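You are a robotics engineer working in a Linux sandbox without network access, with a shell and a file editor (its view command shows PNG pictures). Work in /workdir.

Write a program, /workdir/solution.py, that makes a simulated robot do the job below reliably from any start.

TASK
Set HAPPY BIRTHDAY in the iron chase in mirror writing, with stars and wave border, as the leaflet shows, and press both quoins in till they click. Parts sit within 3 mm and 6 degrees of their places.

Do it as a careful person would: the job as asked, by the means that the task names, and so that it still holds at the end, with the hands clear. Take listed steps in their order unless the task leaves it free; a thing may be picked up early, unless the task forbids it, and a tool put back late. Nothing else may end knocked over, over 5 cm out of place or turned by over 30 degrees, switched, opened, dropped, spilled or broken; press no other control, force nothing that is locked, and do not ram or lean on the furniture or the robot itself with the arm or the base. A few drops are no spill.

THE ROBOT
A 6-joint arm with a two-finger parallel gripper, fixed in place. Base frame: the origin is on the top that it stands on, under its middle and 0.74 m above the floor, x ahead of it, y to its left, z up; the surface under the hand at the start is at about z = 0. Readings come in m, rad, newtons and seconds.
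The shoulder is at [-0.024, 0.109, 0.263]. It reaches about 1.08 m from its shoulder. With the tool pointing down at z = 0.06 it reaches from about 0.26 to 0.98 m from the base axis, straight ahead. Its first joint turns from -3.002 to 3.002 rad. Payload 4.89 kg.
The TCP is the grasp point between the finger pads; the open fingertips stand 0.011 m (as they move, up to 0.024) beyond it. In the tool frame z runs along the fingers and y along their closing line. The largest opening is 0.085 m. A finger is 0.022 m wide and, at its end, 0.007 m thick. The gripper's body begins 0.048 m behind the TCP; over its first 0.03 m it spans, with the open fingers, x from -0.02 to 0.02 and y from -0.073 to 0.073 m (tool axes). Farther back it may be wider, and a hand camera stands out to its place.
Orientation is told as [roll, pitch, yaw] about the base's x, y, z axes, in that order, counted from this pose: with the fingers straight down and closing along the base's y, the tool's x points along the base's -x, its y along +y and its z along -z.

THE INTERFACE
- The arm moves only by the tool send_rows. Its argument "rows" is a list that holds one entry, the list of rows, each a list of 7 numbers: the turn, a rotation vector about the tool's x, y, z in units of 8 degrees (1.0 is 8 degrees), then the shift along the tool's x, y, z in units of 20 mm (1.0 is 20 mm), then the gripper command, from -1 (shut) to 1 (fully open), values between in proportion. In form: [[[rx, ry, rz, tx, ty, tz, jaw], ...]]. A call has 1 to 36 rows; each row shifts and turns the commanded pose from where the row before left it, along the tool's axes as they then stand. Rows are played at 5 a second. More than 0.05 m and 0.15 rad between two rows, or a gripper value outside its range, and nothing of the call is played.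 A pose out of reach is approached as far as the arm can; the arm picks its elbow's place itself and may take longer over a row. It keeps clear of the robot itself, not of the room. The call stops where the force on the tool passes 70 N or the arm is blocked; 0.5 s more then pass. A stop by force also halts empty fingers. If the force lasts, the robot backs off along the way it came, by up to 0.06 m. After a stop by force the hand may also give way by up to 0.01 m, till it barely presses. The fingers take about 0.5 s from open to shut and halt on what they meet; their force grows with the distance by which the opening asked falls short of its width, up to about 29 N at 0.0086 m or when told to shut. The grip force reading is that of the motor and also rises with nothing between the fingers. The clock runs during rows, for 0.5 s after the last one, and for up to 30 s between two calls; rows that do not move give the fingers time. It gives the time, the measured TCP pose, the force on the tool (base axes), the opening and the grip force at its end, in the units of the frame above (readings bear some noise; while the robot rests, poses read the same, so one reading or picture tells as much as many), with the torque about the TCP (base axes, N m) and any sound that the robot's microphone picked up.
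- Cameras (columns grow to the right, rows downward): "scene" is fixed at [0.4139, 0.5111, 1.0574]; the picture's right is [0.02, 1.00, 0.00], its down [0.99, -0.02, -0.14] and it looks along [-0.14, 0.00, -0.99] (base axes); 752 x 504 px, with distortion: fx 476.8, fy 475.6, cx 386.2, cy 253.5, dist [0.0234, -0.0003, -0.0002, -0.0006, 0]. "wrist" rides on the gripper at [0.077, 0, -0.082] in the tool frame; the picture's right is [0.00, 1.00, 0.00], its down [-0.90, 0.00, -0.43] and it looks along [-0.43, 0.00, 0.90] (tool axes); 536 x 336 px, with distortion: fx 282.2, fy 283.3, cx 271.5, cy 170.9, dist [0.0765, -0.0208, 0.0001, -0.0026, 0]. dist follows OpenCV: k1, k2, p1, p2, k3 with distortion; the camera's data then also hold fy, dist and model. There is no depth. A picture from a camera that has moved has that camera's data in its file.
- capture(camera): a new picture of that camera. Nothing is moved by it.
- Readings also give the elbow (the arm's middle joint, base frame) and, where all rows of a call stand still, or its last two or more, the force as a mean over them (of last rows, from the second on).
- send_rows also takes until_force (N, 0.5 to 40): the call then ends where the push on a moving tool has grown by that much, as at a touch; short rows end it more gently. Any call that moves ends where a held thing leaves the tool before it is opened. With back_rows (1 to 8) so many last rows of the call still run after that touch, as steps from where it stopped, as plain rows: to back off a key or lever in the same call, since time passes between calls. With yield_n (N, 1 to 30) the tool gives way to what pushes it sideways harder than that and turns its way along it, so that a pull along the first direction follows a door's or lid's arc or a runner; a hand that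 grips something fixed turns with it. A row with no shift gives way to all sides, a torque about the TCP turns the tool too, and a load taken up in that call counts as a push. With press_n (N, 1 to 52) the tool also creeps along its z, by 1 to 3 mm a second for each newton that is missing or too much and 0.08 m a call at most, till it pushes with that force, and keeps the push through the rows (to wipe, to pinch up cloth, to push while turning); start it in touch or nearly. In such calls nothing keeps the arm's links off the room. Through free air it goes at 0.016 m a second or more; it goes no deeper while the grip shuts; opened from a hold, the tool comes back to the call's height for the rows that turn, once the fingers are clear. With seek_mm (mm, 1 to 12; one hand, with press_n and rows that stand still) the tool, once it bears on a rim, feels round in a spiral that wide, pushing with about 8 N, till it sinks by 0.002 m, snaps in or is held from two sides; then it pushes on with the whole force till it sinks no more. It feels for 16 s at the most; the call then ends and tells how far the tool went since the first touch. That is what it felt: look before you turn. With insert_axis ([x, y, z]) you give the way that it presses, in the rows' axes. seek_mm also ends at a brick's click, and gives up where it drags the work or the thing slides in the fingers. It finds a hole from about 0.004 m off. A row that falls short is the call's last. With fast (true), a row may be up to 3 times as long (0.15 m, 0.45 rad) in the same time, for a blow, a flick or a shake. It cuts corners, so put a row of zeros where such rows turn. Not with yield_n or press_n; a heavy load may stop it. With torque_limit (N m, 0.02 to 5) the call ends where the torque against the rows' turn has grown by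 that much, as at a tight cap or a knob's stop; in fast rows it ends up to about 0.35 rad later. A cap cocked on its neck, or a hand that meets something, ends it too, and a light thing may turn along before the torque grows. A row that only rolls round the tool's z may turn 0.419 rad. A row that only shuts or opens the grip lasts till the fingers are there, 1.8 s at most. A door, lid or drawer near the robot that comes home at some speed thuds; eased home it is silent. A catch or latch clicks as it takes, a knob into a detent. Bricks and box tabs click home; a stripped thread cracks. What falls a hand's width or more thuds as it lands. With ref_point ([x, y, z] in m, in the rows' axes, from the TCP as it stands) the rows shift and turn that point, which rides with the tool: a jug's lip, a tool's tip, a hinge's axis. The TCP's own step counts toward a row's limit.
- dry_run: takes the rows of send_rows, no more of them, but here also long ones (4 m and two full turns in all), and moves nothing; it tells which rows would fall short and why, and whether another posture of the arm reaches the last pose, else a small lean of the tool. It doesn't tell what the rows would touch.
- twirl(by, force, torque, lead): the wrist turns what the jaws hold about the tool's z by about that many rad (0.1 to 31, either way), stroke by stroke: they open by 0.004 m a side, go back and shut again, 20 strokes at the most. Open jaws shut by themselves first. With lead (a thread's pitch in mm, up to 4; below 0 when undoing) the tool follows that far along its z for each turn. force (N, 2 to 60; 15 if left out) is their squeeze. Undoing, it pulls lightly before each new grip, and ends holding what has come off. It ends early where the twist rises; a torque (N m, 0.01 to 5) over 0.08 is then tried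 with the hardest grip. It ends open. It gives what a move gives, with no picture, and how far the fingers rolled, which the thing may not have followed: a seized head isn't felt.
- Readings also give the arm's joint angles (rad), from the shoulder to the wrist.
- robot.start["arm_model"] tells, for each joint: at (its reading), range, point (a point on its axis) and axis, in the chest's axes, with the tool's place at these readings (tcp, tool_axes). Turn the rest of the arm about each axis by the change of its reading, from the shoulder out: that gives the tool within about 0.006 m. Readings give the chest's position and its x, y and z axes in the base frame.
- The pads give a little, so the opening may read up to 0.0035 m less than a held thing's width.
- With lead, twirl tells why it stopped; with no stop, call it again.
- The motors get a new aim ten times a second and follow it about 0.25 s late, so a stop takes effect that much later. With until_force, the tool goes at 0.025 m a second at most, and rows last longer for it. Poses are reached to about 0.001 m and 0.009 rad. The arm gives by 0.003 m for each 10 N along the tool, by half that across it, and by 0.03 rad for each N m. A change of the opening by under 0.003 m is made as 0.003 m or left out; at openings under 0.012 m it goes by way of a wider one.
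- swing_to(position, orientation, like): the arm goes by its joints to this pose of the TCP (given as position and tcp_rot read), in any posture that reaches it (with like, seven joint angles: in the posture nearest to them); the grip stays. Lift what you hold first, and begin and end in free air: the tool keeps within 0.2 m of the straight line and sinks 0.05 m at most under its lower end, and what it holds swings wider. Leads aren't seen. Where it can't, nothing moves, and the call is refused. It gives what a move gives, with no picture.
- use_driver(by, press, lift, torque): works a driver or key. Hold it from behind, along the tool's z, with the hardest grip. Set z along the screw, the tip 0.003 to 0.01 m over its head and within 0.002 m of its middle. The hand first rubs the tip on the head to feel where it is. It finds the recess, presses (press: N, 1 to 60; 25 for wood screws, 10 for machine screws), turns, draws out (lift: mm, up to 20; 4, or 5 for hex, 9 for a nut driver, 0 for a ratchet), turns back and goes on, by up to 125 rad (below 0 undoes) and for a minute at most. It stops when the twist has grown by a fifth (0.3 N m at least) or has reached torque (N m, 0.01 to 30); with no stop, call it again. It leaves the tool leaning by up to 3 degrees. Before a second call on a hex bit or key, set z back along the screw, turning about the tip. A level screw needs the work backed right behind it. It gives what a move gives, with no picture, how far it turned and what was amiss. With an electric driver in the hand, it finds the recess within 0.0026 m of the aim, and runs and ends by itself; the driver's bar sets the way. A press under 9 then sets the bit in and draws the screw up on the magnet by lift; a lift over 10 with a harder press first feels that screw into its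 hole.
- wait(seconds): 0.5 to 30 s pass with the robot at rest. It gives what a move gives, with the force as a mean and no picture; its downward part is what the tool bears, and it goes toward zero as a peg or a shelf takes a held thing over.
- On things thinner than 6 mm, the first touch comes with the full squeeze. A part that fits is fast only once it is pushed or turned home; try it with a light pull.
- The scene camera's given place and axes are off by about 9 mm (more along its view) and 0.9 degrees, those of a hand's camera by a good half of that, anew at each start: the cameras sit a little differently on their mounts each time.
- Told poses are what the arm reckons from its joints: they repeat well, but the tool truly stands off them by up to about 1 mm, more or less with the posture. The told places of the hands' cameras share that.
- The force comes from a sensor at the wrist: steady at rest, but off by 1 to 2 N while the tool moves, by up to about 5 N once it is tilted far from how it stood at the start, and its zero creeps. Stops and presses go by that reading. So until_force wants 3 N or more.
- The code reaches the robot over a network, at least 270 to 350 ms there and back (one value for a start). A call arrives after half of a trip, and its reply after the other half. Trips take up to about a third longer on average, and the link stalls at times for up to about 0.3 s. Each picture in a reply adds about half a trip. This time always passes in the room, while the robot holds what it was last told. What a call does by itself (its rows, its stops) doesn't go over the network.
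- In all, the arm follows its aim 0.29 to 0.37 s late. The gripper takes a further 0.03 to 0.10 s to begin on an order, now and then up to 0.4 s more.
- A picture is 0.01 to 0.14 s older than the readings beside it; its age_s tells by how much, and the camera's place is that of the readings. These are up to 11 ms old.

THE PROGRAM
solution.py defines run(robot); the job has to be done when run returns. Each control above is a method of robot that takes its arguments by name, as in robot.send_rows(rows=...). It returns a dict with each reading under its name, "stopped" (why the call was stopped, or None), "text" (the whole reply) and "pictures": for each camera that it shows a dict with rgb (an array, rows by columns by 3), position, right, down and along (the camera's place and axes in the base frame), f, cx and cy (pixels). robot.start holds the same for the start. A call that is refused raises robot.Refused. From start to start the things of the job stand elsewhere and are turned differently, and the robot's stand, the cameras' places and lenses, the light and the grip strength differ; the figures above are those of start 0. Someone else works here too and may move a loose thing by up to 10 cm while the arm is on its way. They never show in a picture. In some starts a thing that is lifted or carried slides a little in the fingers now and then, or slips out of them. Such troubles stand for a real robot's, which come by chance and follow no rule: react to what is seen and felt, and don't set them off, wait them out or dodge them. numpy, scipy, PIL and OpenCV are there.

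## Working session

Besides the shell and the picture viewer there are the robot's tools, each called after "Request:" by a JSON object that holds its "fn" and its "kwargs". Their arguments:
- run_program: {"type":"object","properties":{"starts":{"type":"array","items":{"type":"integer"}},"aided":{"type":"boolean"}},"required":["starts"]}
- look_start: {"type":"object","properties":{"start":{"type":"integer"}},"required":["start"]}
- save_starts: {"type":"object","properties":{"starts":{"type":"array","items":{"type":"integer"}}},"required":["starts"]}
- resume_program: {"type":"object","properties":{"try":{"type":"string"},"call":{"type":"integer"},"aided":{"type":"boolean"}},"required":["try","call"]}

Start 0 reads:
time: 0.0
position: [0.3479, 0.3928, 0.2829]
tcp_rot: [0.0, 0.0, 0.001]
force: [0.0, 0.0, 0.0]
moment: [0.0, 0.0, 0.0]
opening: 0.0851
grip_force: 0.1
joint angles: [0.66, 0.028, 0.0, 1.972, 1.998, 1.571, 0.658]
elbow: [0.065, 0.0131, 0.6879]
chest position: [0.0001, 0.0, 0.2631]
chest axes: [[1.0, 0.0002, 0.0], [-0.0002, 1.0, 0.0], [0.0, 0.0, 1.0]]
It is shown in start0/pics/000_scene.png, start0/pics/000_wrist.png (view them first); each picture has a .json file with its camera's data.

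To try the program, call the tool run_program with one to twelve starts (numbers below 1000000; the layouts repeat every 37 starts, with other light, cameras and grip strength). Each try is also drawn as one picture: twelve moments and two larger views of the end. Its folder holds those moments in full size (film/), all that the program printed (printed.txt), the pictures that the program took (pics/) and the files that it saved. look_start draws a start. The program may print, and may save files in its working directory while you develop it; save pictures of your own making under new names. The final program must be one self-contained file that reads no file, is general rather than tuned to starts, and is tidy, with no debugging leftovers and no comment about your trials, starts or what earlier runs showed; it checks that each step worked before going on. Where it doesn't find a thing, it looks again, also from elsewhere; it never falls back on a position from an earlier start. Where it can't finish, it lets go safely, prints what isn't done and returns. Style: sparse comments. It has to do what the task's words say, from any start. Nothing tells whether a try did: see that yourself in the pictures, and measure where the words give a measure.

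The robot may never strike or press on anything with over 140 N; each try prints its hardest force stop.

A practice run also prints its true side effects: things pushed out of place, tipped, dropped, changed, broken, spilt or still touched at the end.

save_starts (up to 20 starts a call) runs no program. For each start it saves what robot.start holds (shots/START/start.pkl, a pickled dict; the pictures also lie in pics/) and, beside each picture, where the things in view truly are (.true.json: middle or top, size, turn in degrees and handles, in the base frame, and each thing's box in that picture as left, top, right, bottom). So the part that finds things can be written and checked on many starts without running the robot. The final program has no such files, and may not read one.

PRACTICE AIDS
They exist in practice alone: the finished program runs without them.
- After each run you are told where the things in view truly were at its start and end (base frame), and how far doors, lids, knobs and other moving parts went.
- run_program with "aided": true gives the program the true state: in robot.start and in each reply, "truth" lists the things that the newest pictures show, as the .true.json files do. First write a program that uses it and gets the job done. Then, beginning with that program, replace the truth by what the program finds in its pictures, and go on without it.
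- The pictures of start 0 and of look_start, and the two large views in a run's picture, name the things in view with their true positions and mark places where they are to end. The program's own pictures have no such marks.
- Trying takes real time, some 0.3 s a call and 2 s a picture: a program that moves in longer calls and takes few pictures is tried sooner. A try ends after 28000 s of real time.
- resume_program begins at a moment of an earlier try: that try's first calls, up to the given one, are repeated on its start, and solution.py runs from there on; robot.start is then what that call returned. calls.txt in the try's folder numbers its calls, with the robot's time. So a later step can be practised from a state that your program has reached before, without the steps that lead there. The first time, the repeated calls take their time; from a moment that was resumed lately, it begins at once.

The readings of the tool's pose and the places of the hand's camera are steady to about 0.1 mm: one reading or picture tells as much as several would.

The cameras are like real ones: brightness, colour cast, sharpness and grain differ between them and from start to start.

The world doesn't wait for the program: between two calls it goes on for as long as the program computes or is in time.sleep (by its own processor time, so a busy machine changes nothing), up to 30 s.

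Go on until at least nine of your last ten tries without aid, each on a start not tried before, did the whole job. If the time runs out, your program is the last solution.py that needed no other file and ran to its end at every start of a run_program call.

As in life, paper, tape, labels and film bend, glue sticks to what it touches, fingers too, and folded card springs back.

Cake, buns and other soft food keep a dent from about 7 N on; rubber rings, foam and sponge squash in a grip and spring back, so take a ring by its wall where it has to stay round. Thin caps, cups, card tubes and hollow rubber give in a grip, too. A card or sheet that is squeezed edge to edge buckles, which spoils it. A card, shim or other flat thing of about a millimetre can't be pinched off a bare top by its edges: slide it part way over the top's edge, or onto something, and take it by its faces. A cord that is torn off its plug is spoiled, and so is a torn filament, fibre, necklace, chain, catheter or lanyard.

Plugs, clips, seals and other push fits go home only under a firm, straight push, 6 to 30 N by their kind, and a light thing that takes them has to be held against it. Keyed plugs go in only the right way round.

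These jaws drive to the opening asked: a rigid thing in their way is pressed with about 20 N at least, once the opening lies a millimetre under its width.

```bash
cd /workdir; ls -laR . | head -50; cat start0/pics/*.json; nproc; free -g; python3 -c "import cv2, scipy, numpy; print(cv2.__version__, scipy.__version__, numpy.__version__)"
```

```text
.:
total 16
drwxr-xr-x  4 agent agent 4096 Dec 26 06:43 .
drwxr-xr-x 22 root  root  4096 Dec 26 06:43 ..
drwxr-xr-x  2 agent agent 4096 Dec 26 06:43 pics
drwxr-xr-x  3 agent agent 4096 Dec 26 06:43 start0

./pics:
total 8
drwxr-xr-x 2 agent agent 4096 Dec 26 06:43 .
drwxr-xr-x 4 agent agent 4096 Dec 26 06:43 ..

./start0:
total 12
drwxr-xr-x 3 agent agent 4096 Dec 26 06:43 .
drwxr-xr-x 4 agent agent 4096 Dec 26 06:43 ..
drwxr-xr-x 2 agent agent 4096 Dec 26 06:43 pics

./start0/pics:
total 816
drwxr-xr-x 2 agent agent   4096 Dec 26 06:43 .
drwxr-xr-x 3 agent agent   4096 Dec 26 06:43 ..
-rw-r--r-- 1 agent agent    277 Jan  1  1970 000_scene.json
-rw-r--r-- 1 agent agent 568044 Jan  1  1970 000_scene.png
-rw-r--r-- 1 agent agent    272 Jan  1  1970 000_wrist.json
-rw-r--r-- 1 agent agent 248261 Jan  1  1970 000_wrist.png
{"position": [0.4139, 0.5111, 1.0574], "right": [0.0234, 0.9997, 0.0], "down": [0.9904, -0.0232, -0.1359], "along": [-0.1359, 0.0032, -0.9907], "f": 476.8, "cx": 386.2, "cy": 253.5, "fy": 475.6, "dist": [0.0234, -0.0003, -0.0002, -0.0006, 0], "model": "radial", "age_s": 0.121}{"position": [0.2713, 0.3921, 0.3637], "right": [0.0005, 1.0, 0.0], "down": [0.9031, -0.0005, 0.4295], "along": [0.4295, -0.0002, -0.9031], "f": 282.2, "cx": 271.5, "cy": 170.9, "fy": 283.3, "dist": [0.0765, -0.0208, 0.0001, -0.0026, 0], "model": "radial", "age_s": 0.045}2
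               total        used        free      shared  buff/cache   available
Mem:               3           0           3           0           0           3
Swap:              0           0           0
4.12.0 1.16.1 2.3.5
```

View /workdir/start0/pics/000_scene.png

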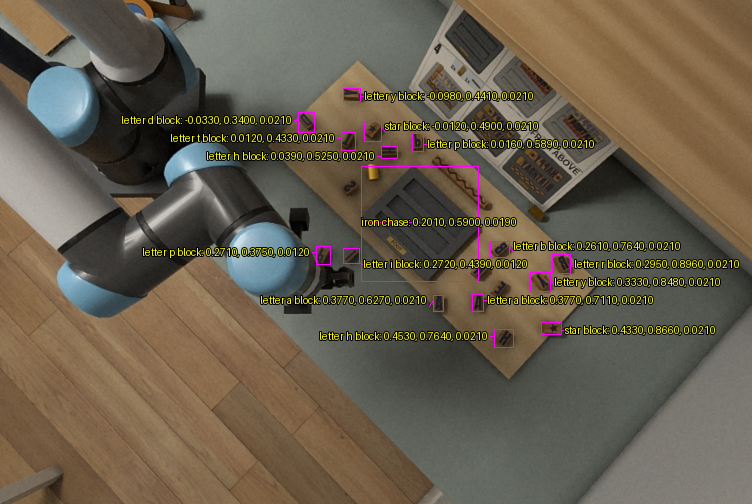

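View /workdir/start0/pics/000_wrist.png

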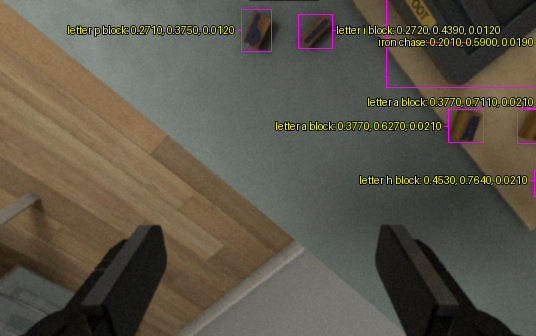

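Request:
{"fn": "save_starts", "kwargs": {"starts": [0,1,2,3,4,5,6,7,8,9,10,11,12,13,14,15,16,17,18,19]}}

```text
shots/0: start.pkl, pics/000_scene.true.json, pics/000_wrist.true.json
shots/1: start.pkl, pics/000_scene.true.json, pics/000_wrist.true.json
shots/2: start.pkl, pics/000_scene.true.json, pics/000_wrist.true.json
shots/3: start.pkl, pics/000_scene.true.json, pics/000_wrist.true.json
shots/4: start.pkl, pics/000_scene.true.json, pics/000_wrist.true.json
shots/5: start.pkl, pics/000_scene.true.json, pics/000_wrist.true.json
shots/6: start.pkl, pics/000_scene.true.json, pics/000_wrist.true.json
shots/7: start.pkl, pics/000_scene.true.json, pics/000_wrist.true.json
shots/8: start.pkl, pics/000_scene.true.json, pics/000_wrist.true.json
shots/9: start.pkl, pics/000_scene.true.json, pics/000_wrist.true.json
shots/10: start.pkl, pics/000_scene.true.json, pics/000_wrist.true.json
shots/11: start.pkl, pics/000_scene.true.json, pics/000_wrist.true.json
shots/12: start.pkl, pics/000_scene.true.json, pics/000_wrist.true.json
shots/13: start.pkl, pics/000_scene.true.json, pics/000_wrist.true.json
shots/14: start.pkl, pics/000_scene.true.json, pics/000_wrist.true.json
shots/15: start.pkl, pics/000_scene.true.json, pics/000_wrist.true.json
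shots/16: start.pkl, pics/000_scene.true.json, pics/000_wrist.true.json
shots/17: start.pkl, pics/000_scene.true.json, pics/000_wrist.true.json
shots/18: start.pkl, pics/000_scene.true.json, pics/000_wrist.true.json
shots/19: start.pkl, pics/000_scene.true.json, pics/000_wrist.true.json
```

Request:
{"fn": "look_start", "kwargs": {"start": 1}}

```text
time: 0.0
position: [-0.0969, 0.4952, 0.2292]
tcp_rot: [0.0, 0.0, 0.0]
force: [0.0, 0.0, 0.0]
moment: [0.0, 0.0, 0.0]
opening: 0.0853
grip_force: 0.0
joint angles: [1.616, 0.169, 0.0, 1.969, 2.138, 1.571, 1.618]
elbow: [0.05, 0.071, 0.6821]
chest position: [-0.0001, -0.0, 0.2628]
chest axes: [[1.0, 0.0, 0.0], [0.0, 1.0, 0.0], [0.0, 0.0, 1.0]]
pictures: runs/002_start1/pics/000_scene.png, runs/002_start1/pics/000_wrist.png
```

```bash
cd /workdir; ls shots/0 shots/0/pics; cat shots/0/pics/000_scene.true.json; echo; python3 -c "
import pickle
d=pickle.load(open('shots/0/start.pkl','rb'))
for k,v in d.items():
    if k=='pictures':
        for c,p in v.items():
            print(c,{a:(b if a!='rgb' else b.shape) for a,b in p.items()})
    else: print(k,v)
"
```

```text
shots/0:
pics
start.pkl

shots/0/pics:
000_scene.json
000_scene.png
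000_scene.true.json
000_wrist.json
000_wrist.png
000_wrist.true.json
{"time_s": 0.0, "things": [{"name": "iron chase", "centre": [0.201, 0.59, 0.019], "size": [0.201, 0.168, 0.019], "yaw": 45.0, "tilt": 0, "foot_top_z": [0.009, 0.028], "box": [361, 166, 478, 281]}, {"name": "star block", "centre": [-0.012, 0.49, 0.021], "size": [0.021, 0.034, 0.023], "yaw": 51.0, "tilt": 0, "foot_top_z": [0.009, 0.032], "box": [364, 121, 381, 141]}, {"name": "letter h block", "centre": [0.039, 0.525, 0.021], "size": [0.018, 0.034, 0.023], "yaw": 0.0, "tilt": 0, "foot_top_z": [0.009, 0.032], "box": [381, 146, 397, 158]}, {"name": "letter a block", "centre": [0.377, 0.627, 0.021], "size": [0.018, 0.034, 0.023], "yaw": 85.0, "tilt": 0, "foot_top_z": [0.009, 0.032], "box": [433, 295, 443, 311]}, {"name": "letter p block", "centre": [0.271, 0.375, 0.012], "size": [0.019, 0.034, 0.023], "yaw": -119.0, "tilt": 0, "foot_top_z": [0.0, 0.023], "box": [316, 246, 330, 264]}, {"name": "letter p block", "centre": [0.016, 0.589, 0.021], "size": [0.019, 0.034, 0.023], "yaw": -87.0, "tilt": 0, "foot_top_z": [0.009, 0.032], "box": [412, 133, 423, 151]}, {"name": "letter y block", "centre": [0.333, 0.848, 0.021], "size": [0.02, 0.034, 0.023], "yaw": -55.0, "tilt": 0, "foot_top_z": [0.009, 0.032], "box": [530, 272, 550, 291]}, {"name": "star block", "centre": [0.433, 0.866, 0.021], "size": [0.021, 0.034, 0.023], "yaw": 174.0, "tilt": 0, "foot_top_z": [0.009, 0.032], "box": [541, 322, 561, 334]}, {"name": "letter b block", "centre": [0.261, 0.764, 0.021], "size": [0.017, 0.034, 0.023], "yaw": 39.0, "tilt": 0, "foot_top_z": [0.009, 0.032], "box": [490, 241, 509, 257]}, {"name": "letter i block", "centre": [0.272, 0.439, 0.012], "size": [0.012, 0.034, 0.023], "yaw": 43.0, "tilt": 0, "foot_top_z": [0.0, 0.023],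 "box": [343, 248, 359, 263]}, {"name": "letter r block", "centre": [0.295, 0.896, 0.021], "size": [0.02, 0.034, 0.023], "yaw": 113.0, "tilt": 0, "foot_top_z": [0.009, 0.032], "box": [552, 254, 570, 273]}, {"name": "letter t block", "centre": [0.012, 0.433, 0.021], "size": [0.015, 0.034, 0.023], "yaw": -118.0, "tilt": 0, "foot_top_z": [0.009, 0.032], "box": [341, 132, 355, 150]}, {"name": "letter h block", "centre": [0.453, 0.764, 0.021], "size": [0.018, 0.034, 0.023], "yaw": 53.0, "tilt": 0, "foot_top_z": [0.009, 0.032], "box": [494, 329, 513, 347]}, {"name": "letter d block", "centre": [-0.033, 0.34, 0.021], "size": [0.017, 0.034, 0.023], "yaw": 130.0, "tilt": 0, "foot_top_z": [0.009, 0.032], "box": [298, 112, 314, 132]}, {"name": "letter a block", "centre": [0.377, 0.711, 0.021], "size": [0.018, 0.034, 0.023], "yaw": 82.0, "tilt": 0, "foot_top_z": [0.009, 0.032], "box": [472, 294, 483, 311]}, {"name": "letter y block", "centre": [-0.098, 0.441, 0.021], "size": [0.02, 0.034, 0.023], "yaw": 176.0, "tilt": 0, "foot_top_z": [0.009, 0.032], "box": [343, 88, 360, 101]}]}
stopped None
text time: 0.0
position: [0.3479, 0.3928, 0.2829]
tcp_rot: [0.0, 0.0, 0.001]
force: [0.0, 0.0, 0.0]
moment: [0.0, 0.0, 0.0]
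opening: 0.0851
grip_force: 0.1
joint angles: [0.66, 0.028, 0.0, 1.972, 1.998, 1.571, 0.658]
elbow: [0.065, 0.0131, 0.6879]
chest position: [0.0001, 0.0, 0.2631]
chest axes: [[1.0, 0.0002, 0.0], [-0.0002, 1.0, 0.0], [0.0, 0.0, 1.0]]
time 0.0
position [0.3479, 0.3928, 0.2829]
tcp_rot [0.0, 0.0, 0.001]
force [0.0, 0.0, 0.0]
moment [0.0, 0.0, 0.0]
opening 0.0851
grip_force 0.1
joint angles [0.66, 0.028, 0.0, 1.972, 1.998, 1.571, 0.658]
elbow [0.065, 0.0131, 0.6879]
chest position [0.0001, 0.0, 0.2631]
chest axes [[1.0, 0.0002, 0.0], [-0.0002, 1.0, 0.0], [0.0, 0.0, 1.0]]
scene {'position': array([0.4139, 0.5111, 1.0574]), 'right': array([0.0234, 0.9997, 0.    ]), 'down': array([ 0.9904, -0.0232, -0.1359]), 'along': array([-0.1359,  0.0032, -0.9907]), 'f': 476.8, 'cx': 386.2, 'cy': 253.5, 'fy': 475.6, 'dist': array([ 0.0234, -0.0003, -0.0002, -0.0006,  0.    ]), 'model': 'radial', 'age_s': 0.121, 'rgb': (504, 752, 3)}
wrist {'position': array([0.2713, 0.3921, 0.3637]), 'right': array([5.e-04, 1.e+00, 0.e+00]), 'down': array([ 9.031e-01, -5.000e-04,  4.295e-01]), 'along': array([ 4.295e-01, -2.000e-04, -9.031e-01]), 'f': 282.2, 'cx': 271.5, 'cy': 170.9, 'fy': 283.3, 'dist': array([ 0.0765, -0.0208,  0.0001, -0.0026,  0.    ]), 'model': 'radial', 'age_s': 0.045, 'rgb': (336, 536, 3)}
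arm_model {'at': [0.65904, 0.0274, 0.0, 1.97152, 1.99875, 1.57062, 0.65799], 'range': [[-2.96706, 2.96706], [-1.65806, 1.95477], [0.0, 0.0], [0.03491, 2.86234], [-1.15192, 4.76475], [-2.96706, 2.96706], [-3.05433, 3.05433]], 'point': [[0.06, 0.0, 0.0], [-0.0245, 0.1091, 0.0], [-0.0245, 0.1091, 0.0], [0.0649, 0.0127, 0.4249], [0.3469, 0.231, 0.2621], [0.2691, 0.3314, 0.2621], [0.3481, 0.3927, 0.1621]], 'axis': [[0.0, 0.0, 1.0], [-0.6124, 0.7906, 0.0], [0.0, 0.0, 0.0], [-0.6124, 0.7906, 0.0], [0.6124, -0.7906, 0.0], [-0.7906, -0.6124, 0.0001], [-0.0002, 0.0, -1.0]], 'slides': [False, False, False, False, False, False, False], 'tcp': [0.3481, 0.3927, 0.0201], 'tool_axes': [[-1.0, -0.001, 0.0002], [-0.001, 1.0, 0.0], [-0.0002, 0.0, -1.0]]}
```

View /workdir/runs/002_start1/pics/000_scene.png

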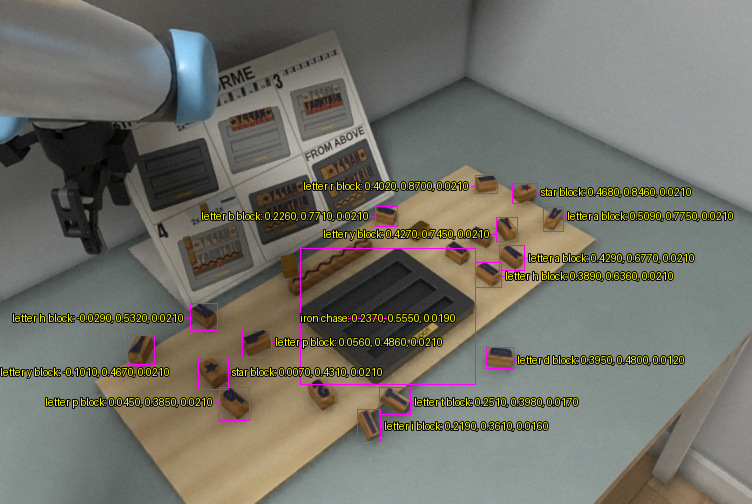

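View /workdir/runs/002_start1/pics/000_wrist.png

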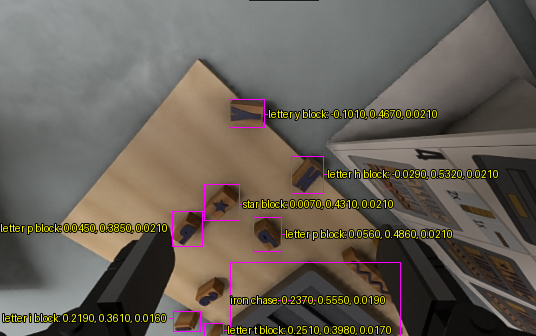

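```bash
cd /workdir; mkdir -p v; cat > mont.py <<'E'
import sys,cv2,numpy as np
def mont(ims,cols,scale=1):
    ims=[cv2.resize(i,None,fx=scale,fy=scale,interpolation=cv2.INTER_CUBIC) if scale!=1 else i for i in ims]
    h=max(i.shape[0] for i in ims);w=max(i.shape[1] for i in ims)
    rows=(len(ims)+cols-1)//cols
    M=np.zeros((rows*h,cols*w,3),np.uint8)
    for k,i in enumerate(ims):
        M[k//cols*h:k//cols*h+i.shape[0],k%cols*w:k%cols*w+i.shape[1]]=i
    return M
if __name__=='__main__':
    out=sys.argv[1];cols=int(sys.argv[2]);sc=float(sys.argv[3])
    cv2.imwrite(out,mont([cv2.imread(f) for f in sys.argv[4:]],cols,sc))
E
python3 mont.py v/a.png 2 1 shots/{0,1,2,3,4,5}/pics/000_scene.png
python3 mont.py v/b.png 2 1 shots/{6,7,8,9,10,11}/pics/000_scene.png
python3 mont.py v/c.png 2 1 shots/{12,13,14,15,16,17}/pics/000_scene.png

```

```text
(no output)
```

View /workdir/v/a.png

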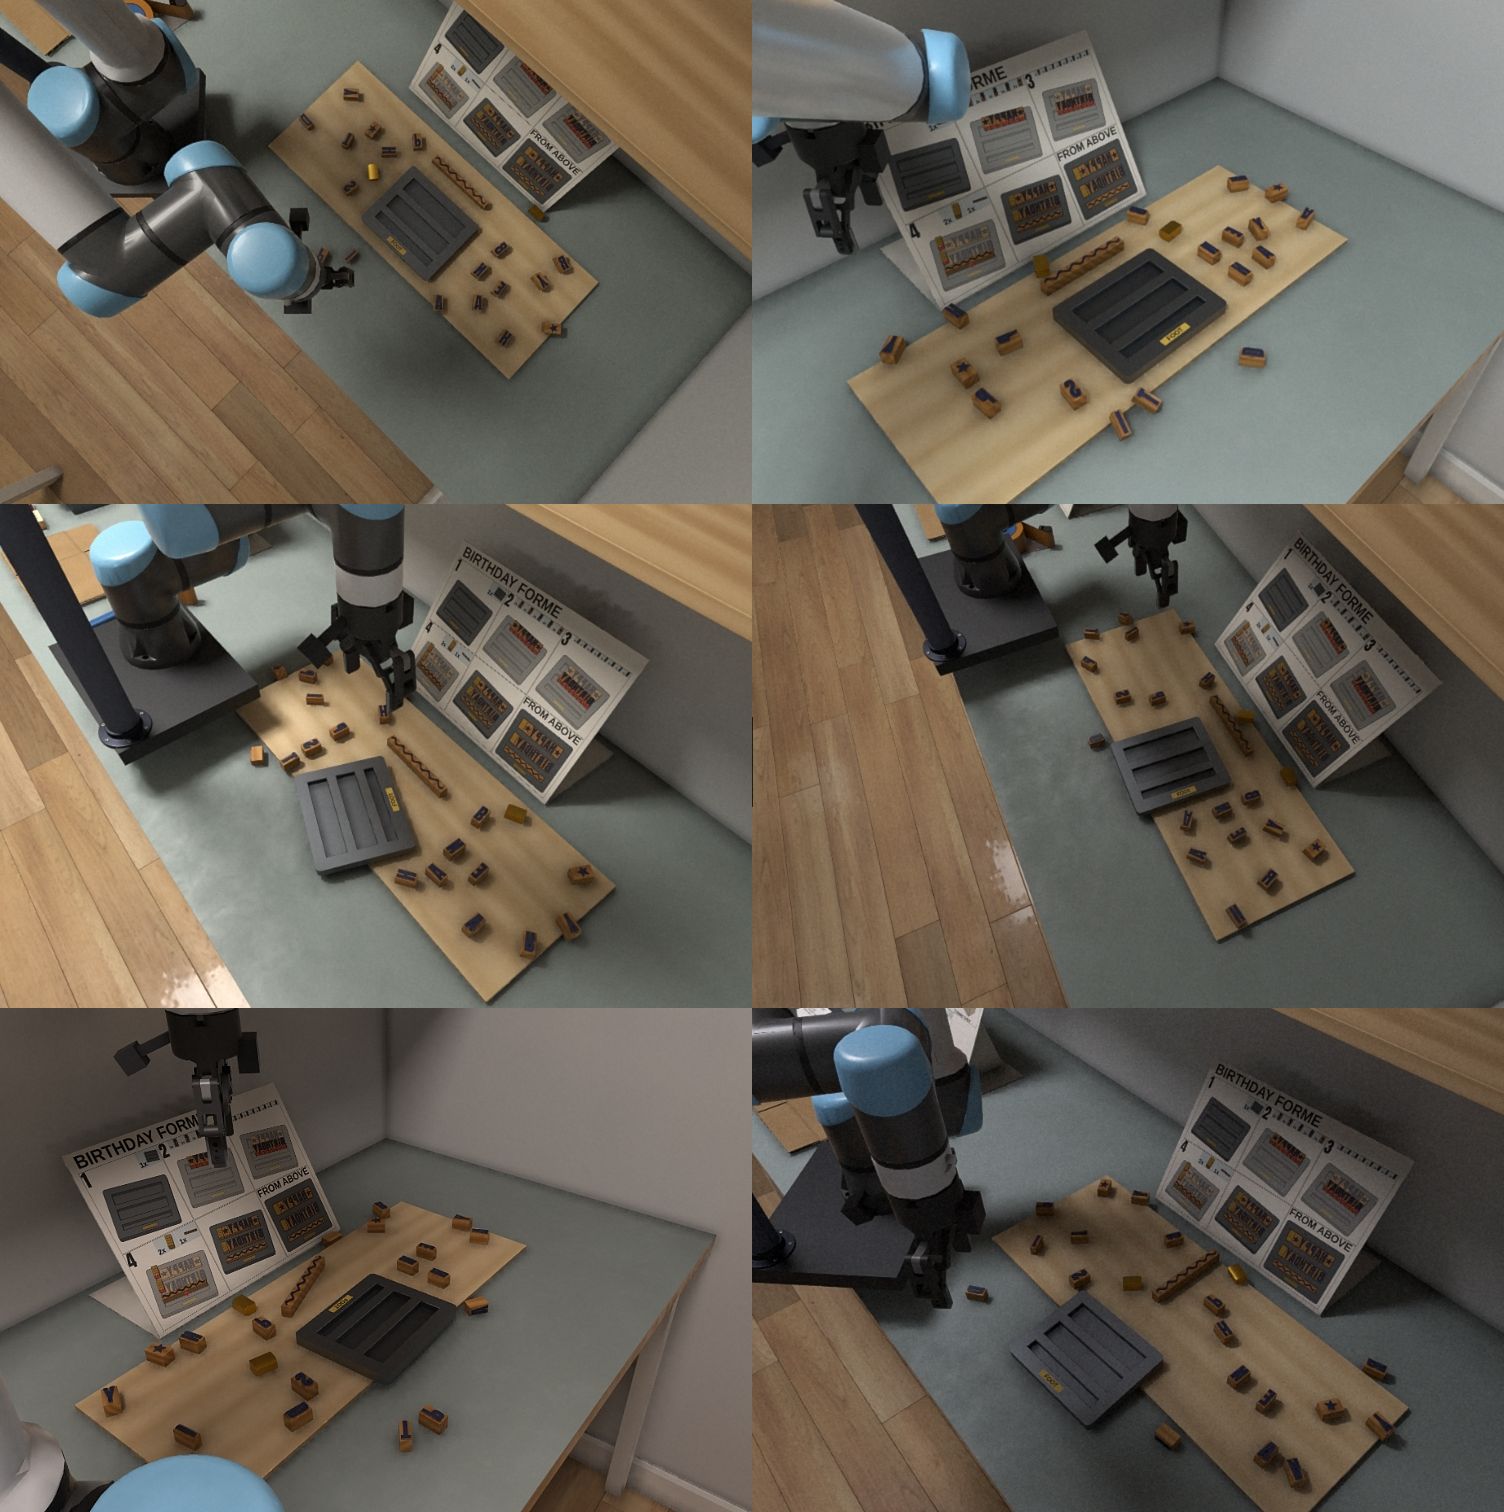

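View /workdir/v/b.png

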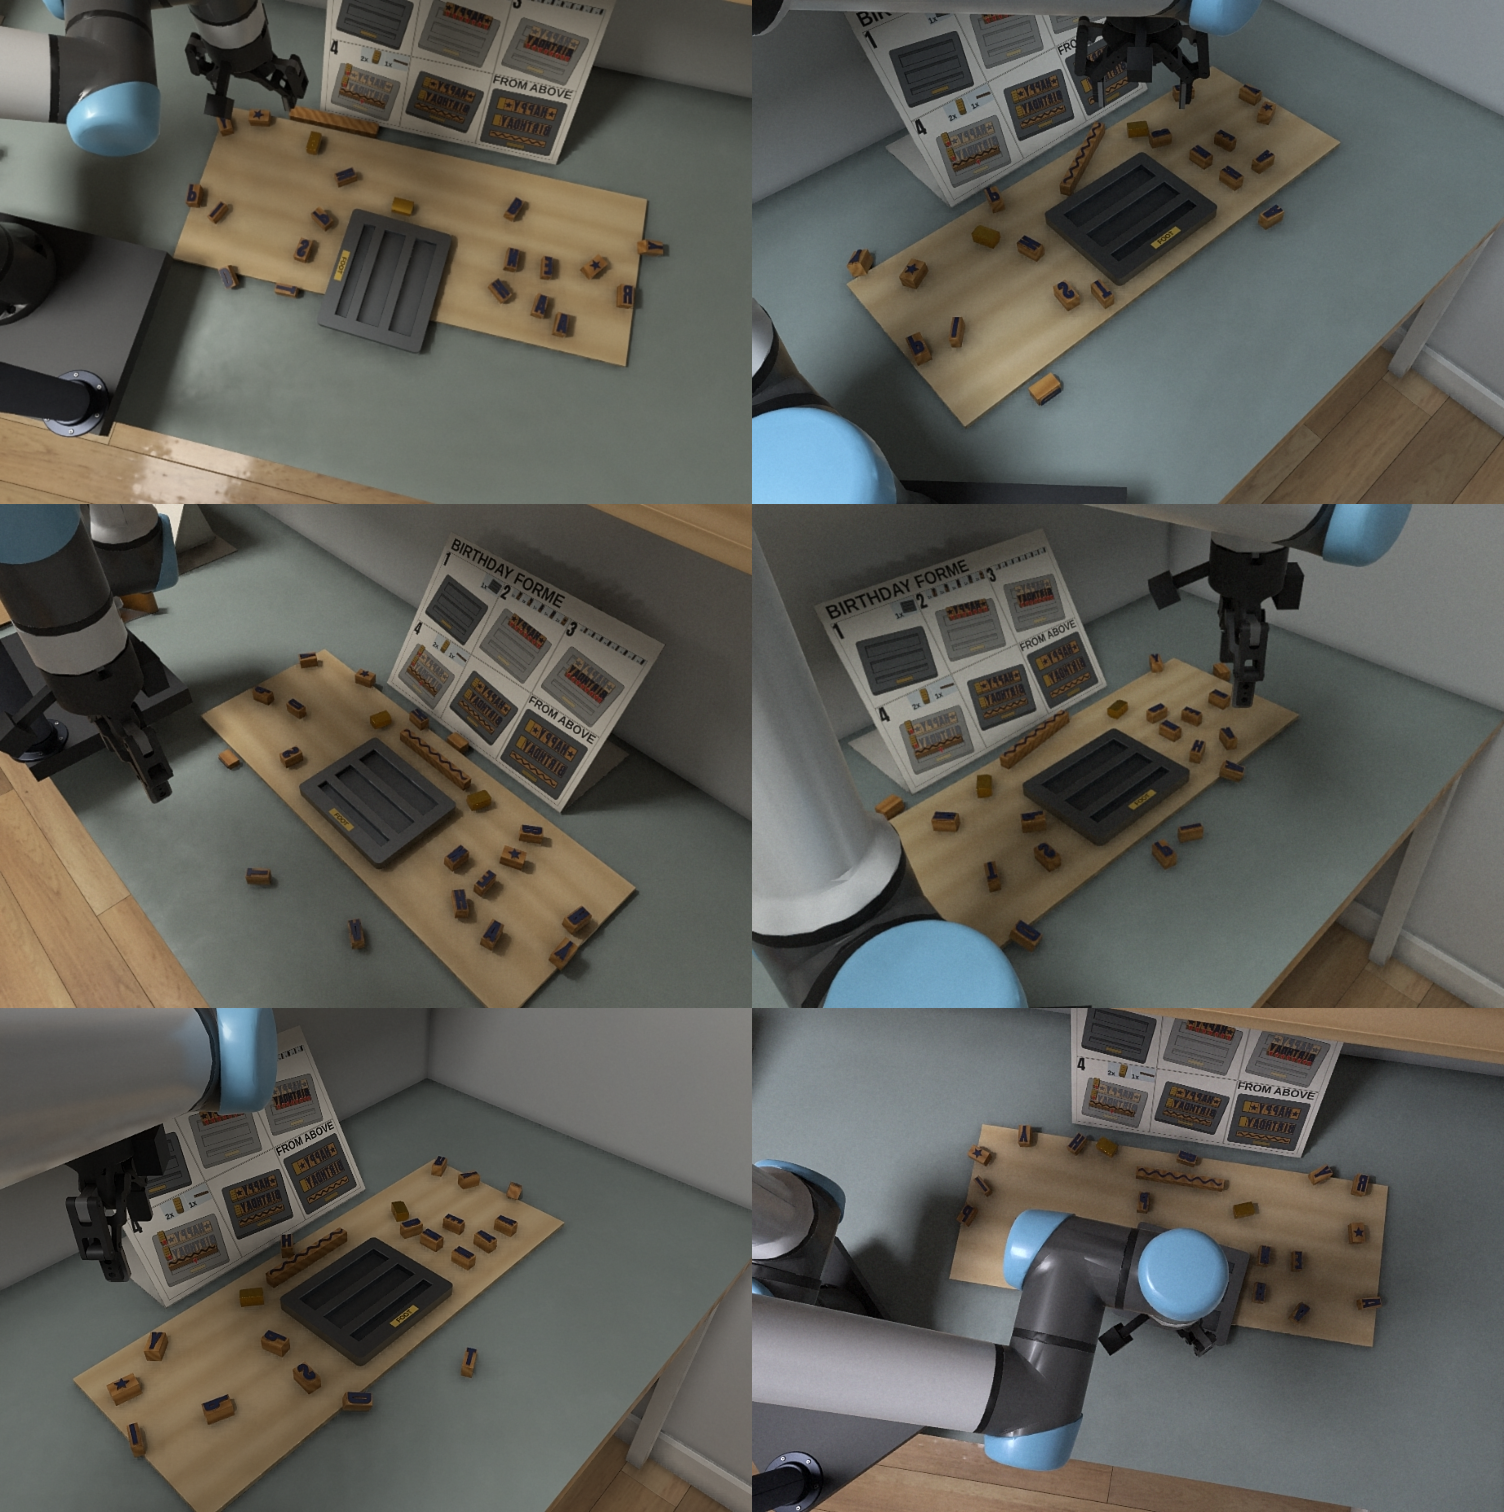

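Request:
{"fn": "save_starts", "kwargs": {"starts": [20,21,22,23,24,25,26,27,28,29,30,31,32,33,34,35,36]}}

```text
shots/20: start.pkl, pics/000_scene.true.json, pics/000_wrist.true.json
shots/21: start.pkl, pics/000_scene.true.json, pics/000_wrist.true.json
shots/22: start.pkl, pics/000_scene.true.json, pics/000_wrist.true.json
shots/23: start.pkl, pics/000_scene.true.json, pics/000_wrist.true.json
shots/24: start.pkl, pics/000_scene.true.json, pics/000_wrist.true.json
shots/25: start.pkl, pics/000_scene.true.json, pics/000_wrist.true.json
shots/26: start.pkl, pics/000_scene.true.json, pics/000_wrist.true.json
shots/27: start.pkl, pics/000_scene.true.json, pics/000_wrist.true.json
shots/28: start.pkl, pics/000_scene.true.json, pics/000_wrist.true.json
shots/29: start.pkl, pics/000_scene.true.json, pics/000_wrist.true.json
shots/30: start.pkl, pics/000_scene.true.json, pics/000_wrist.true.json
shots/31: start.pkl, pics/000_scene.true.json, pics/000_wrist.true.json
shots/32: start.pkl, pics/000_scene.true.json, pics/000_wrist.true.json
shots/33: start.pkl, pics/000_scene.true.json, pics/000_wrist.true.json
shots/34: start.pkl, pics/000_scene.true.json, pics/000_wrist.true.json
shots/35: start.pkl, pics/000_scene.true.json, pics/000_wrist.true.json
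shots/36: start.pkl, pics/000_scene.true.json, pics/000_wrist.true.json
```

```bash
cd /workdir; cat > stats.py <<'E'
import json,pickle,collections
names=collections.Counter()
for s in range(37):
    T={}
    for c in('scene','wrist'):
        for t in json.load(open(f'shots/{s}/pics/000_{c}.true.json'))['things']:
            T[(t['name'],tuple(t['centre']))]=t
    d=pickle.load(open(f'shots/{s}/start.pkl','rb'))
    ch=[t for t in T.values() if 'chase' in t['name']]
    print(s,len(T),'tcp',d['position'],'chest',d['chest position'],d['chest axes'][0],'cam',d['scene']['position'],d['scene']['rgb'].shape, 'chase',[(t['centre'],t['yaw'],t['tilt']) for t in ch])
    for t in T.values():
        names[t['name'],tuple(t['size'])]+=1
        if t['tilt']>2: print('     ',t['name'],t['centre'],t['yaw'],t['tilt'],t['foot_top_z'],t['size'], [k for k in t if k not in('name','centre','size','yaw','tilt','foot_top_z','box')])
for k,v in sorted(names.items()):print(k,v)
E
python3 stats.py
```

```text
Traceback (most recent call last):
  File "/workdir/stats.py", line 10, in <module>
    print(s,len(T),'tcp',d['position'],'chest',d['chest position'],d['chest axes'][0],'cam',d['scene']['position'],d['scene']['rgb'].shape, 'chase',[(t['centre'],t['yaw'],t['tilt']) for t in ch])
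                                                                                            ~^^^^^^^^^
KeyError: 'scene'
```

```bash
cd /workdir; python3 -c "
import pickle
d=pickle.load(open('shots/0/start.pkl','rb'));print(d.keys())"; sed -i "s/d\['scene'\]/d['pictures']['scene']/g" stats.py; python3 stats.py
```

```text
dict_keys(['stopped', 'text', 'time', 'position', 'tcp_rot', 'force', 'moment', 'opening', 'grip_force', 'joint angles', 'elbow', 'chest position', 'chest axes', 'pictures', 'arm_model'])
0 16 tcp [0.3479, 0.3928, 0.2829] chest [0.0001, 0.0, 0.2631] [1.0, 0.0002, 0.0] cam [0.4139 0.5111 1.0574] (504, 752, 3) chase [([0.201, 0.59, 0.019], 45.0, 0)]
1 16 tcp [-0.0969, 0.4952, 0.2292] chest [-0.0001, -0.0, 0.2628] [1.0, 0.0, 0.0] cam [ 0.2632 -0.1202  0.7605] (504, 752, 3) chase [([0.237, 0.555, 0.019], 45.0, 0)]
      letter i block [0.219, 0.361, 0.016] -150.0 18 [0.0, 0.033] [0.012, 0.034, 0.023] []
      letter t block [0.251, 0.398, 0.017] 64.0 21 [0.0, 0.035] [0.015, 0.034, 0.023] []
2 16 tcp [0.1859, -0.5319, 0.3271] chest [0.0, 0.0001, 0.263] [1.0, 0.0, 0.0] cam [-0.1438 -0.9771  0.869 ] (504, 752, 3) chase [([0.151, -0.51, 0.019], 68.0, 0)]
      star block [0.237, -0.126, 0.017] 175.0 19 [0.0, 0.033] [0.021, 0.034, 0.023] []
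      letter d block [0.087, -0.291, 0.009] -62.0 90 [0.0, 0.017] [0.017, 0.034, 0.023] []
3 16 tcp [0.2984, -0.3788, 0.2894] chest [0.0, 0.0001, 0.2629] [1.0, 0.0004, 0.0] cam [-0.0159 -1.0052  0.9059] (504, 752, 3) chase [([0.244, -0.591, 0.019], -4.0, 0)]
      letter y block [0.328, -0.179, 0.018] -164.0 26 [0.0, 0.036] [0.02, 0.034, 0.023] []
4 16 tcp [0.0482, 0.5046, 0.3544] chest [-0.0, 0.0001, 0.263] [1.0, 0.0, 0.0] cam [ 0.143  -0.2646  0.6655] (504, 752, 3) chase [([0.237, 0.562, 0.019], -132.0, 0)]
      letter a block [0.401, 0.599, 0.009] 98.0 90 [0.0, 0.018] [0.018, 0.034, 0.023] []
      letter b block [0.183, 0.844, 0.008] 165.0 90 [0.0, 0.017] [0.017, 0.034, 0.023] []
5 16 tcp [0.3322, -0.3688, 0.3057] chest [0.0001, 0.0001, 0.263] [1.0, 0.0, 0.0] cam [ 0.6031 -0.8487  0.8766] (504, 752, 3) chase [([0.467, -0.287, 0.015], -41.0, 4)]
      iron chase [0.467, -0.287, 0.015] -41.0 4 [-0.001, 0.03] [0.201, 0.168, 0.019] []
      letter h block [0.606, -0.419, 0.009] 179.0 90 [0.0, 0.018] [0.018, 0.034, 0.023] []
6 16 tcp [0.3492, -0.3212, 0.2647] chest [-0.0001, 0.0, 0.2631] [1.0, 0.0004, 0.0] cam [-0.0725 -0.5891  1.0303] (504, 752, 3) chase [([0.21, -0.535, 0.017], 177.0, 1)]
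      letter y block [0.366, -0.942, 0.017] 11.0 20 [0.0, 0.034] [0.02, 0.034, 0.023] []
      letter d block [0.154, -0.291, 0.017] 123.0 21 [0.0, 0.035] [0.017, 0.034, 0.023] []
7 16 tcp [0.5407, -0.2179, 0.2748] chest [-0.0001, 0.0001, 0.263] [1.0, 0.0, 0.0] cam [-0.0964 -0.2307  0.7741] (504, 752, 3) chase [([0.59, -0.202, 0.019], -45.0, 0)]
      letter d block [0.303, -0.107, 0.009] 43.0 90 [0.0, 0.017] [0.017, 0.034, 0.023] []
      letter y block [0.488, 0.175, 0.017] 97.0 18 [0.0, 0.034] [0.02, 0.034, 0.023] []
8 16 tcp [-0.0382, -0.5594, 0.3441] chest [0.0, 0.0, 0.2631] [1.0, 0.0004, 0.0] cam [-0.1236 -1.0398  0.8307] (504, 752, 3) chase [([0.275, -0.56, 0.019], -90.0, 0)]
      letter p block [0.468, -0.556, 0.01] -3.0 90 [0.0, 0.019] [0.019, 0.034, 0.023] []
      letter i block [0.146, -0.317, 0.006] 0.0 90 [0.0, 0.013] [0.012, 0.034, 0.023] []
9 16 tcp [0.3114, 0.3975, 0.3057] chest [-0.0001, -0.0, 0.2631] [1.0, 0.0002, 0.0] cam [ 0.1733 -0.239   0.7084] (504, 752, 3) chase [([0.166, 0.555, 0.019], 45.0, 0)]
      star block [-0.154, 0.518, 0.011] 147.0 90 [0.0, 0.021] [0.021, 0.034, 0.023] []
      star block [0.388, 0.882, 0.011] -162.0 90 [0.0, 0.021] [0.021, 0.034, 0.023] []
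      letter d block [0.067, 0.278, 0.016] 61.0 19 [0.0, 0.033] [0.017, 0.034, 0.023] []
      letter a block [0.361, 0.577, 0.017] -105.0 20 [0.0, 0.035] [0.018, 0.034, 0.023] []
10 16 tcp [-0.0297, 0.3878, 0.298] chest [0.0, -0.0001, 0.2628] [1.0, 0.0002, 0.0] cam [ 0.2043 -0.1337  0.7173] (504, 752, 3) chase [([0.201, 0.59, 0.019], 45.0, 0)]
      star block [0.468, 0.857, 0.019] -20.0 25 [0.0, 0.038] [0.021, 0.034, 0.023] []
      letter d block [0.186, 0.401, 0.017] 92.0 20 [0.0, 0.034] [0.017, 0.034, 0.023] []
11 16 tcp [0.5087, -0.2944, 0.2752] chest [0.0, 0.0002, 0.2629] [1.0, 0.0, 0.0] cam [ 0.4325 -0.3405  1.0547] (504, 752, 3) chase [([0.573, -0.262, 0.019], 127.0, 0)]
12 16 tcp [0.4518, 0.0771, 0.2706] chest [-0.0001, 0.0, 0.263] [1.0, -0.0004, 0.0] cam [0.673  0.0548 1.0664] (504, 752, 3) chase [([0.549, 0.164, 0.016], -95.0, 4)]
      iron chase [0.549, 0.164, 0.016] -95.0 4 [-0.001, 0.034] [0.201, 0.168, 0.019] []
      letter d block [0.313, 0.156, 0.018] 162.0 23 [0.0, 0.036] [0.017, 0.034, 0.023] []
13 16 tcp [0.3868, 0.0308, 0.3119] chest [-0.0001, -0.0, 0.2629] [1.0, 0.0, 0.0] cam [ 0.4082 -0.3948  1.0963] (504, 752, 3) chase [([0.459, -0.163, 0.017], 134.0, 1)]
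      star block [0.88, -0.222, 0.018] -85.0 21 [0.0, 0.036] [0.021, 0.034, 0.023] []
14 16 tcp [0.2239, 0.5778, 0.2845] chest [0.0002, 0.0001, 0.2629] [1.0, 0.0, 0.0] cam [0.8564 0.5809 0.8264] (504, 752, 3) chase [([0.202, 0.59, 0.019], 45.0, 0)]
      star block [0.259, 0.939, 0.011] 130.0 90 [0.0, 0.021] [0.021, 0.034, 0.023] []
      letter h block [0.522, 0.825, 0.009] -160.0 90 [0.0, 0.018] [0.018, 0.034, 0.023] []
15 16 tcp [0.541, 0.0616, 0.2304] chest [0.0006, 0.0005, 0.2631] [1.0, 0.0, 0.0] cam [ 0.5567 -0.9455  0.879 ] (504, 752, 3) chase [([0.528, -0.305, 0.019], -125.0, 0)]
      letter y block [0.853, -0.31, 0.01] 4.0 90 [0.0, 0.02] [0.02, 0.034, 0.023] []
      star block [0.837, -0.515, 0.011] 114.0 90 [0.0, 0.021] [0.021, 0.034, 0.023] []
      letter t block [0.328, -0.25, 0.017] -39.0 22 [0.0, 0.035] [0.015, 0.034, 0.023] []
      letter a block [0.759, -0.572, 0.017] -90.0 21 [0.0, 0.034] [0.018, 0.034, 0.023] []
16 16 tcp [0.3094, 0.4155, 0.3257] chest [0.0001, -0.0001, 0.263] [1.0, 0.0002, 0.0] cam [0.8688 0.5835 0.7872] (504, 752, 3) chase [([0.201, 0.59, 0.019], 45.0, 0)]
      letter d block [0.199, 0.417, 0.017] 16.0 21 [0.0, 0.035] [0.017, 0.034, 0.023] []
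17 16 tcp [0.3547, 0.5078, 0.3364] chest [0.0, -0.0001, 0.2629] [1.0, 0.0002, 0.0] cam [0.7358 0.6313 1.3077] (504, 752, 3) chase [([0.201, 0.59, 0.019], 45.0, 0)]
      letter p block [0.268, 0.455, 0.01] 159.0 90 [0.0, 0.019] [0.019, 0.034, 0.023] []
      spring quoin [-0.016, 0.608, 0.018] 120.0 90 [0.009, 0.027] [0.018, 0.034, 0.022] []
18 16 tcp [-0.1432, -0.7626, 0.3292] chest [0.0001, 0.0, 0.263] [1.0, 0.0004, 0.0] cam [-0.2402 -0.9481  0.868 ] (504, 752, 3) chase [([0.186, -0.545, 0.017], -84.0, 2)]
      letter t block [0.157, -0.354, 0.018] -121.0 25 [0.0, 0.036] [0.015, 0.034, 0.023] []
19 16 tcp [0.6389, -0.0024, 0.276] chest [-0.0, -0.0, 0.2629] [1.0, 0.0, 0.0] cam [ 1.0669 -0.0527  0.828 ] (504, 752, 3) chase [([0.56, 0.275, 0.019], 0.0, 0)]
      star block [0.181, 0.325, 0.018] 113.0 22 [0.0, 0.036] [0.021, 0.034, 0.023] []
      letter d block [0.528, 0.141, 0.009] -98.0 90 [0.0, 0.017] [0.017, 0.034, 0.023] []
20 16 tcp [0.345, 0.266, 0.2677] chest [0.0001, 0.0002, 0.263] [1.0, -0.0004, 0.0] cam [0.9068 0.0645 1.0049] (504, 752, 3) chase [([0.554, 0.18, 0.017], -75.0, 2)]
      letter y block [0.943, 0.326, 0.017] -111.0 22 [0.0, 0.035] [0.02, 0.034, 0.023] []
      star block [0.813, 0.481, 0.011] -93.0 90 [0.0, 0.021] [0.021, 0.034, 0.023] []
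      letter t block [0.246, 0.149, 0.016] 180.0 18 [0.0, 0.033] [0.015, 0.034, 0.023] []
21 16 tcp [0.3416, -0.4438, 0.2541] chest [0.0, 0.0001, 0.2629] [1.0, 0.0, 0.0] cam [ 0.0601 -0.8501  1.021 ] (504, 752, 3) chase [([0.205, -0.542, 0.017], 88.0, 1)]
      letter p block [0.155, -0.286, 0.017] 44.0 22 [0.0, 0.035] [0.019, 0.034, 0.023] []
      letter a block [0.145, -0.704, 0.009] 164.0 90 [0.0, 0.018] [0.018, 0.034, 0.023] []
22 16 tcp [-0.1869, -0.7529, 0.272] chest [-0.0001, 0.0001, 0.263] [1.0, 0.0004, 0.0] cam [-0.2521 -0.9544  0.9158] (504, 752, 3) chase [([0.275, -0.56, 0.019], -90.0, 0)]
      star block [0.462, -0.814, 0.019] 125.0 25 [0.0, 0.038] [0.021, 0.034, 0.023] []
      letter a block [0.154, -0.715, 0.017] -53.0 21 [0.0, 0.035] [0.018, 0.034, 0.023] []
      letter y block [0.464, -0.304, 0.018] -114.0 22 [0.0, 0.036] [0.02, 0.034, 0.023] []
23 16 tcp [-0.0347, -0.5234, 0.2813] chest [0.0001, -0.0, 0.2632] [1.0, 0.0004, 0.0] cam [ 0.0404 -0.735   1.0522] (504, 752, 3) chase [([0.201, -0.595, 0.017], 10.0, 1)]
24 16 tcp [0.4089, -0.3768, 0.3414] chest [0.0002, -0.0001, 0.2631] [1.0, 0.0, 0.0] cam [ 0.5312 -0.9521  0.7604] (504, 752, 3) chase [([0.59, -0.202, 0.019], -45.0, 0)]
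      letter p block [0.352, -0.143, 0.01] -152.0 90 [0.0, 0.019] [0.019, 0.034, 0.023] []
      letter i block [0.398, -0.183, 0.017] 113.0 19 [0.0, 0.034] [0.012, 0.034, 0.023] []
      letter h block [0.615, -0.402, 0.017] 121.0 18 [0.0, 0.033] [0.018, 0.034, 0.023] []
25 16 tcp [0.2755, 0.4895, 0.2763] chest [-0.0, -0.0001, 0.2631] [1.0, 0.0002, 0.0] cam [ 0.1787 -0.1644  0.6505] (504, 752, 3) chase [([0.201, 0.59, 0.019], 45.0, 0)]
      star block [0.466, 0.861, 0.018] -68.0 23 [0.0, 0.037] [0.021, 0.034, 0.023] []
      letter i block [0.248, 0.454, 0.006] 124.0 90 [0.0, 0.013] [0.012, 0.034, 0.023] []
26 16 tcp [0.5243, 0.132, 0.2839] chest [0.0, -0.0001, 0.263] [1.0, 0.0, 0.0] cam [ 0.8948 -0.1328  0.9097] (504, 752, 3) chase [([0.452, 0.249, 0.019], 100.0, 0)]
      letter y block [0.062, 0.314, 0.01] -99.0 90 [0.0, 0.02] [0.02, 0.034, 0.023] []
      spring quoin [0.338, 0.447, 0.018] 136.0 90 [0.009, 0.027] [0.018, 0.034, 0.022] []
27 16 tcp [0.3201, -0.4605, 0.308] chest [-0.0002, 0.0001, 0.263] [1.0, 0.0, 0.0] cam [ 0.0581 -0.6488  0.5426] (504, 752, 3) chase [([0.275, -0.51, 0.019], -90.0, 0)]
      letter h block [0.153, -0.663, 0.017] -81.0 21 [0.0, 0.034] [0.018, 0.034, 0.023] []
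      letter y block [0.466, -0.232, 0.017] -86.0 23 [0.0, 0.035] [0.02, 0.034, 0.023] []
28 16 tcp [0.383, -0.0623, 0.2293] chest [-0.0, -0.0001, 0.2629] [1.0, 0.0, 0.0] cam [-0.1484 -0.9367  0.8865] (504, 752, 3) chase [([0.275, -0.51, 0.019], -90.0, 0)]
      letter a block [0.152, -0.661, 0.017] -85.0 20 [0.0, 0.034] [0.018, 0.034, 0.023] []
      letter y block [0.31, -0.901, 0.01] -114.0 90 [0.0, 0.02] [0.02, 0.034, 0.023] []
      letter i block [0.152, -0.569, 0.017] -84.0 20 [0.0, 0.033] [0.012, 0.034, 0.023] []
29 16 tcp [0.1932, 0.5661, 0.335] chest [-0.0001, -0.0001, 0.2631] [1.0, 0.0, 0.0] cam [ 0.2396 -0.1554  0.7898] (504, 752, 3) chase [([0.313, 0.51, 0.017], 138.0, 1)]
30 16 tcp [0.424, -0.1854, 0.3527] chest [-0.0001, 0.0, 0.263] [1.0, 0.0, 0.0] cam [ 0.6518 -0.781   0.8936] (504, 752, 3) chase [([0.532, -0.251, 0.019], 17.0, 0)]
31 16 tcp [-0.0521, 0.3841, 0.2685] chest [0.0, -0.0003, 0.2629] [1.0, 0.0, 0.0] cam [ 0.1621 -0.1375  0.7315] (504, 752, 3) chase [([0.233, 0.538, 0.017], 139.0, 1)]
      letter p block [-0.091, 0.576, 0.01] -61.0 90 [0.0, 0.019] [0.019, 0.034, 0.023] []
      letter y block [-0.099, 0.331, 0.01] 164.0 90 [0.0, 0.02] [0.02, 0.034, 0.023] []
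32 16 tcp [0.3457, -0.4407, 0.2702] chest [0.0, -0.0002, 0.263] [1.0, 0.0, 0.0] cam [-0.298  -1.0571  0.7073] (504, 752, 3) chase [([0.209, -0.594, 0.017], 96.0, 1)]
33 16 tcp [0.5203, 0.2101, 0.2302] chest [0.0001, -0.0001, 0.2632] [1.0, 0.0, 0.0] cam [ 0.5605 -0.9438  0.834 ] (504, 752, 3) chase [([0.536, -0.299, 0.017], 44.0, 2)]
34 16 tcp [-0.1213, -0.7664, 0.2735] chest [0.0001, -0.0001, 0.263] [1.0, 0.0004, 0.0] cam [-0.1164 -1.0137  0.8742] (504, 752, 3) chase [([0.239, -0.601, 0.019], 90.0, 0)]
      letter a block [0.222, -0.942, 0.017] 164.0 24 [0.0, 0.035] [0.018, 0.034, 0.023] []
35 16 tcp [0.2302, 0.3857, 0.2295] chest [-0.0, 0.0002, 0.2632] [1.0, 0.0, 0.0] cam [ 1.0218 -0.1415  0.8568] (504, 752, 3) chase [([0.56, 0.275, 0.019], 0.0, 0)]
      letter y block [0.959, 0.317, 0.01] 53.0 90 [0.0, 0.02] [0.02, 0.034, 0.023] []
      letter h block [0.938, 0.22, 0.018] 57.0 25 [0.0, 0.037] [0.018, 0.034, 0.023] []
36 16 tcp [0.0992, 0.4694, 0.329] chest [-0.0, -0.0001, 0.2629] [1.0, 0.0, 0.0] cam [0.8936 0.6121 0.7975] (504, 752, 3) chase [([0.202, 0.59, 0.019], 45.0, 0)]
      letter i block [0.236, 0.439, 0.006] -117.0 90 [0.0, 0.013] [0.012, 0.034, 0.023] []
('iron chase', (0.201, 0.168, 0.019)) 37
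('letter a block', (0.018, 0.034, 0.023)) 74
('letter b block', (0.017, 0.034, 0.023)) 37
('letter d block', (0.017, 0.034, 0.023)) 36
('letter h block', (0.018, 0.034, 0.023)) 74
('letter i block', (0.012, 0.034, 0.023)) 34
('letter p block', (0.019, 0.034, 0.023)) 74
('letter r block', (0.02, 0.034, 0.023)) 37
('letter t block', (0.015, 0.034, 0.023)) 36
('letter y block', (0.02, 0.034, 0.023)) 73
('spring quoin', (0.018, 0.034, 0.022)) 2
('star block', (0.021, 0.034, 0.023)) 73
('wave border', (0.156, 0.017, 0.023)) 5
```

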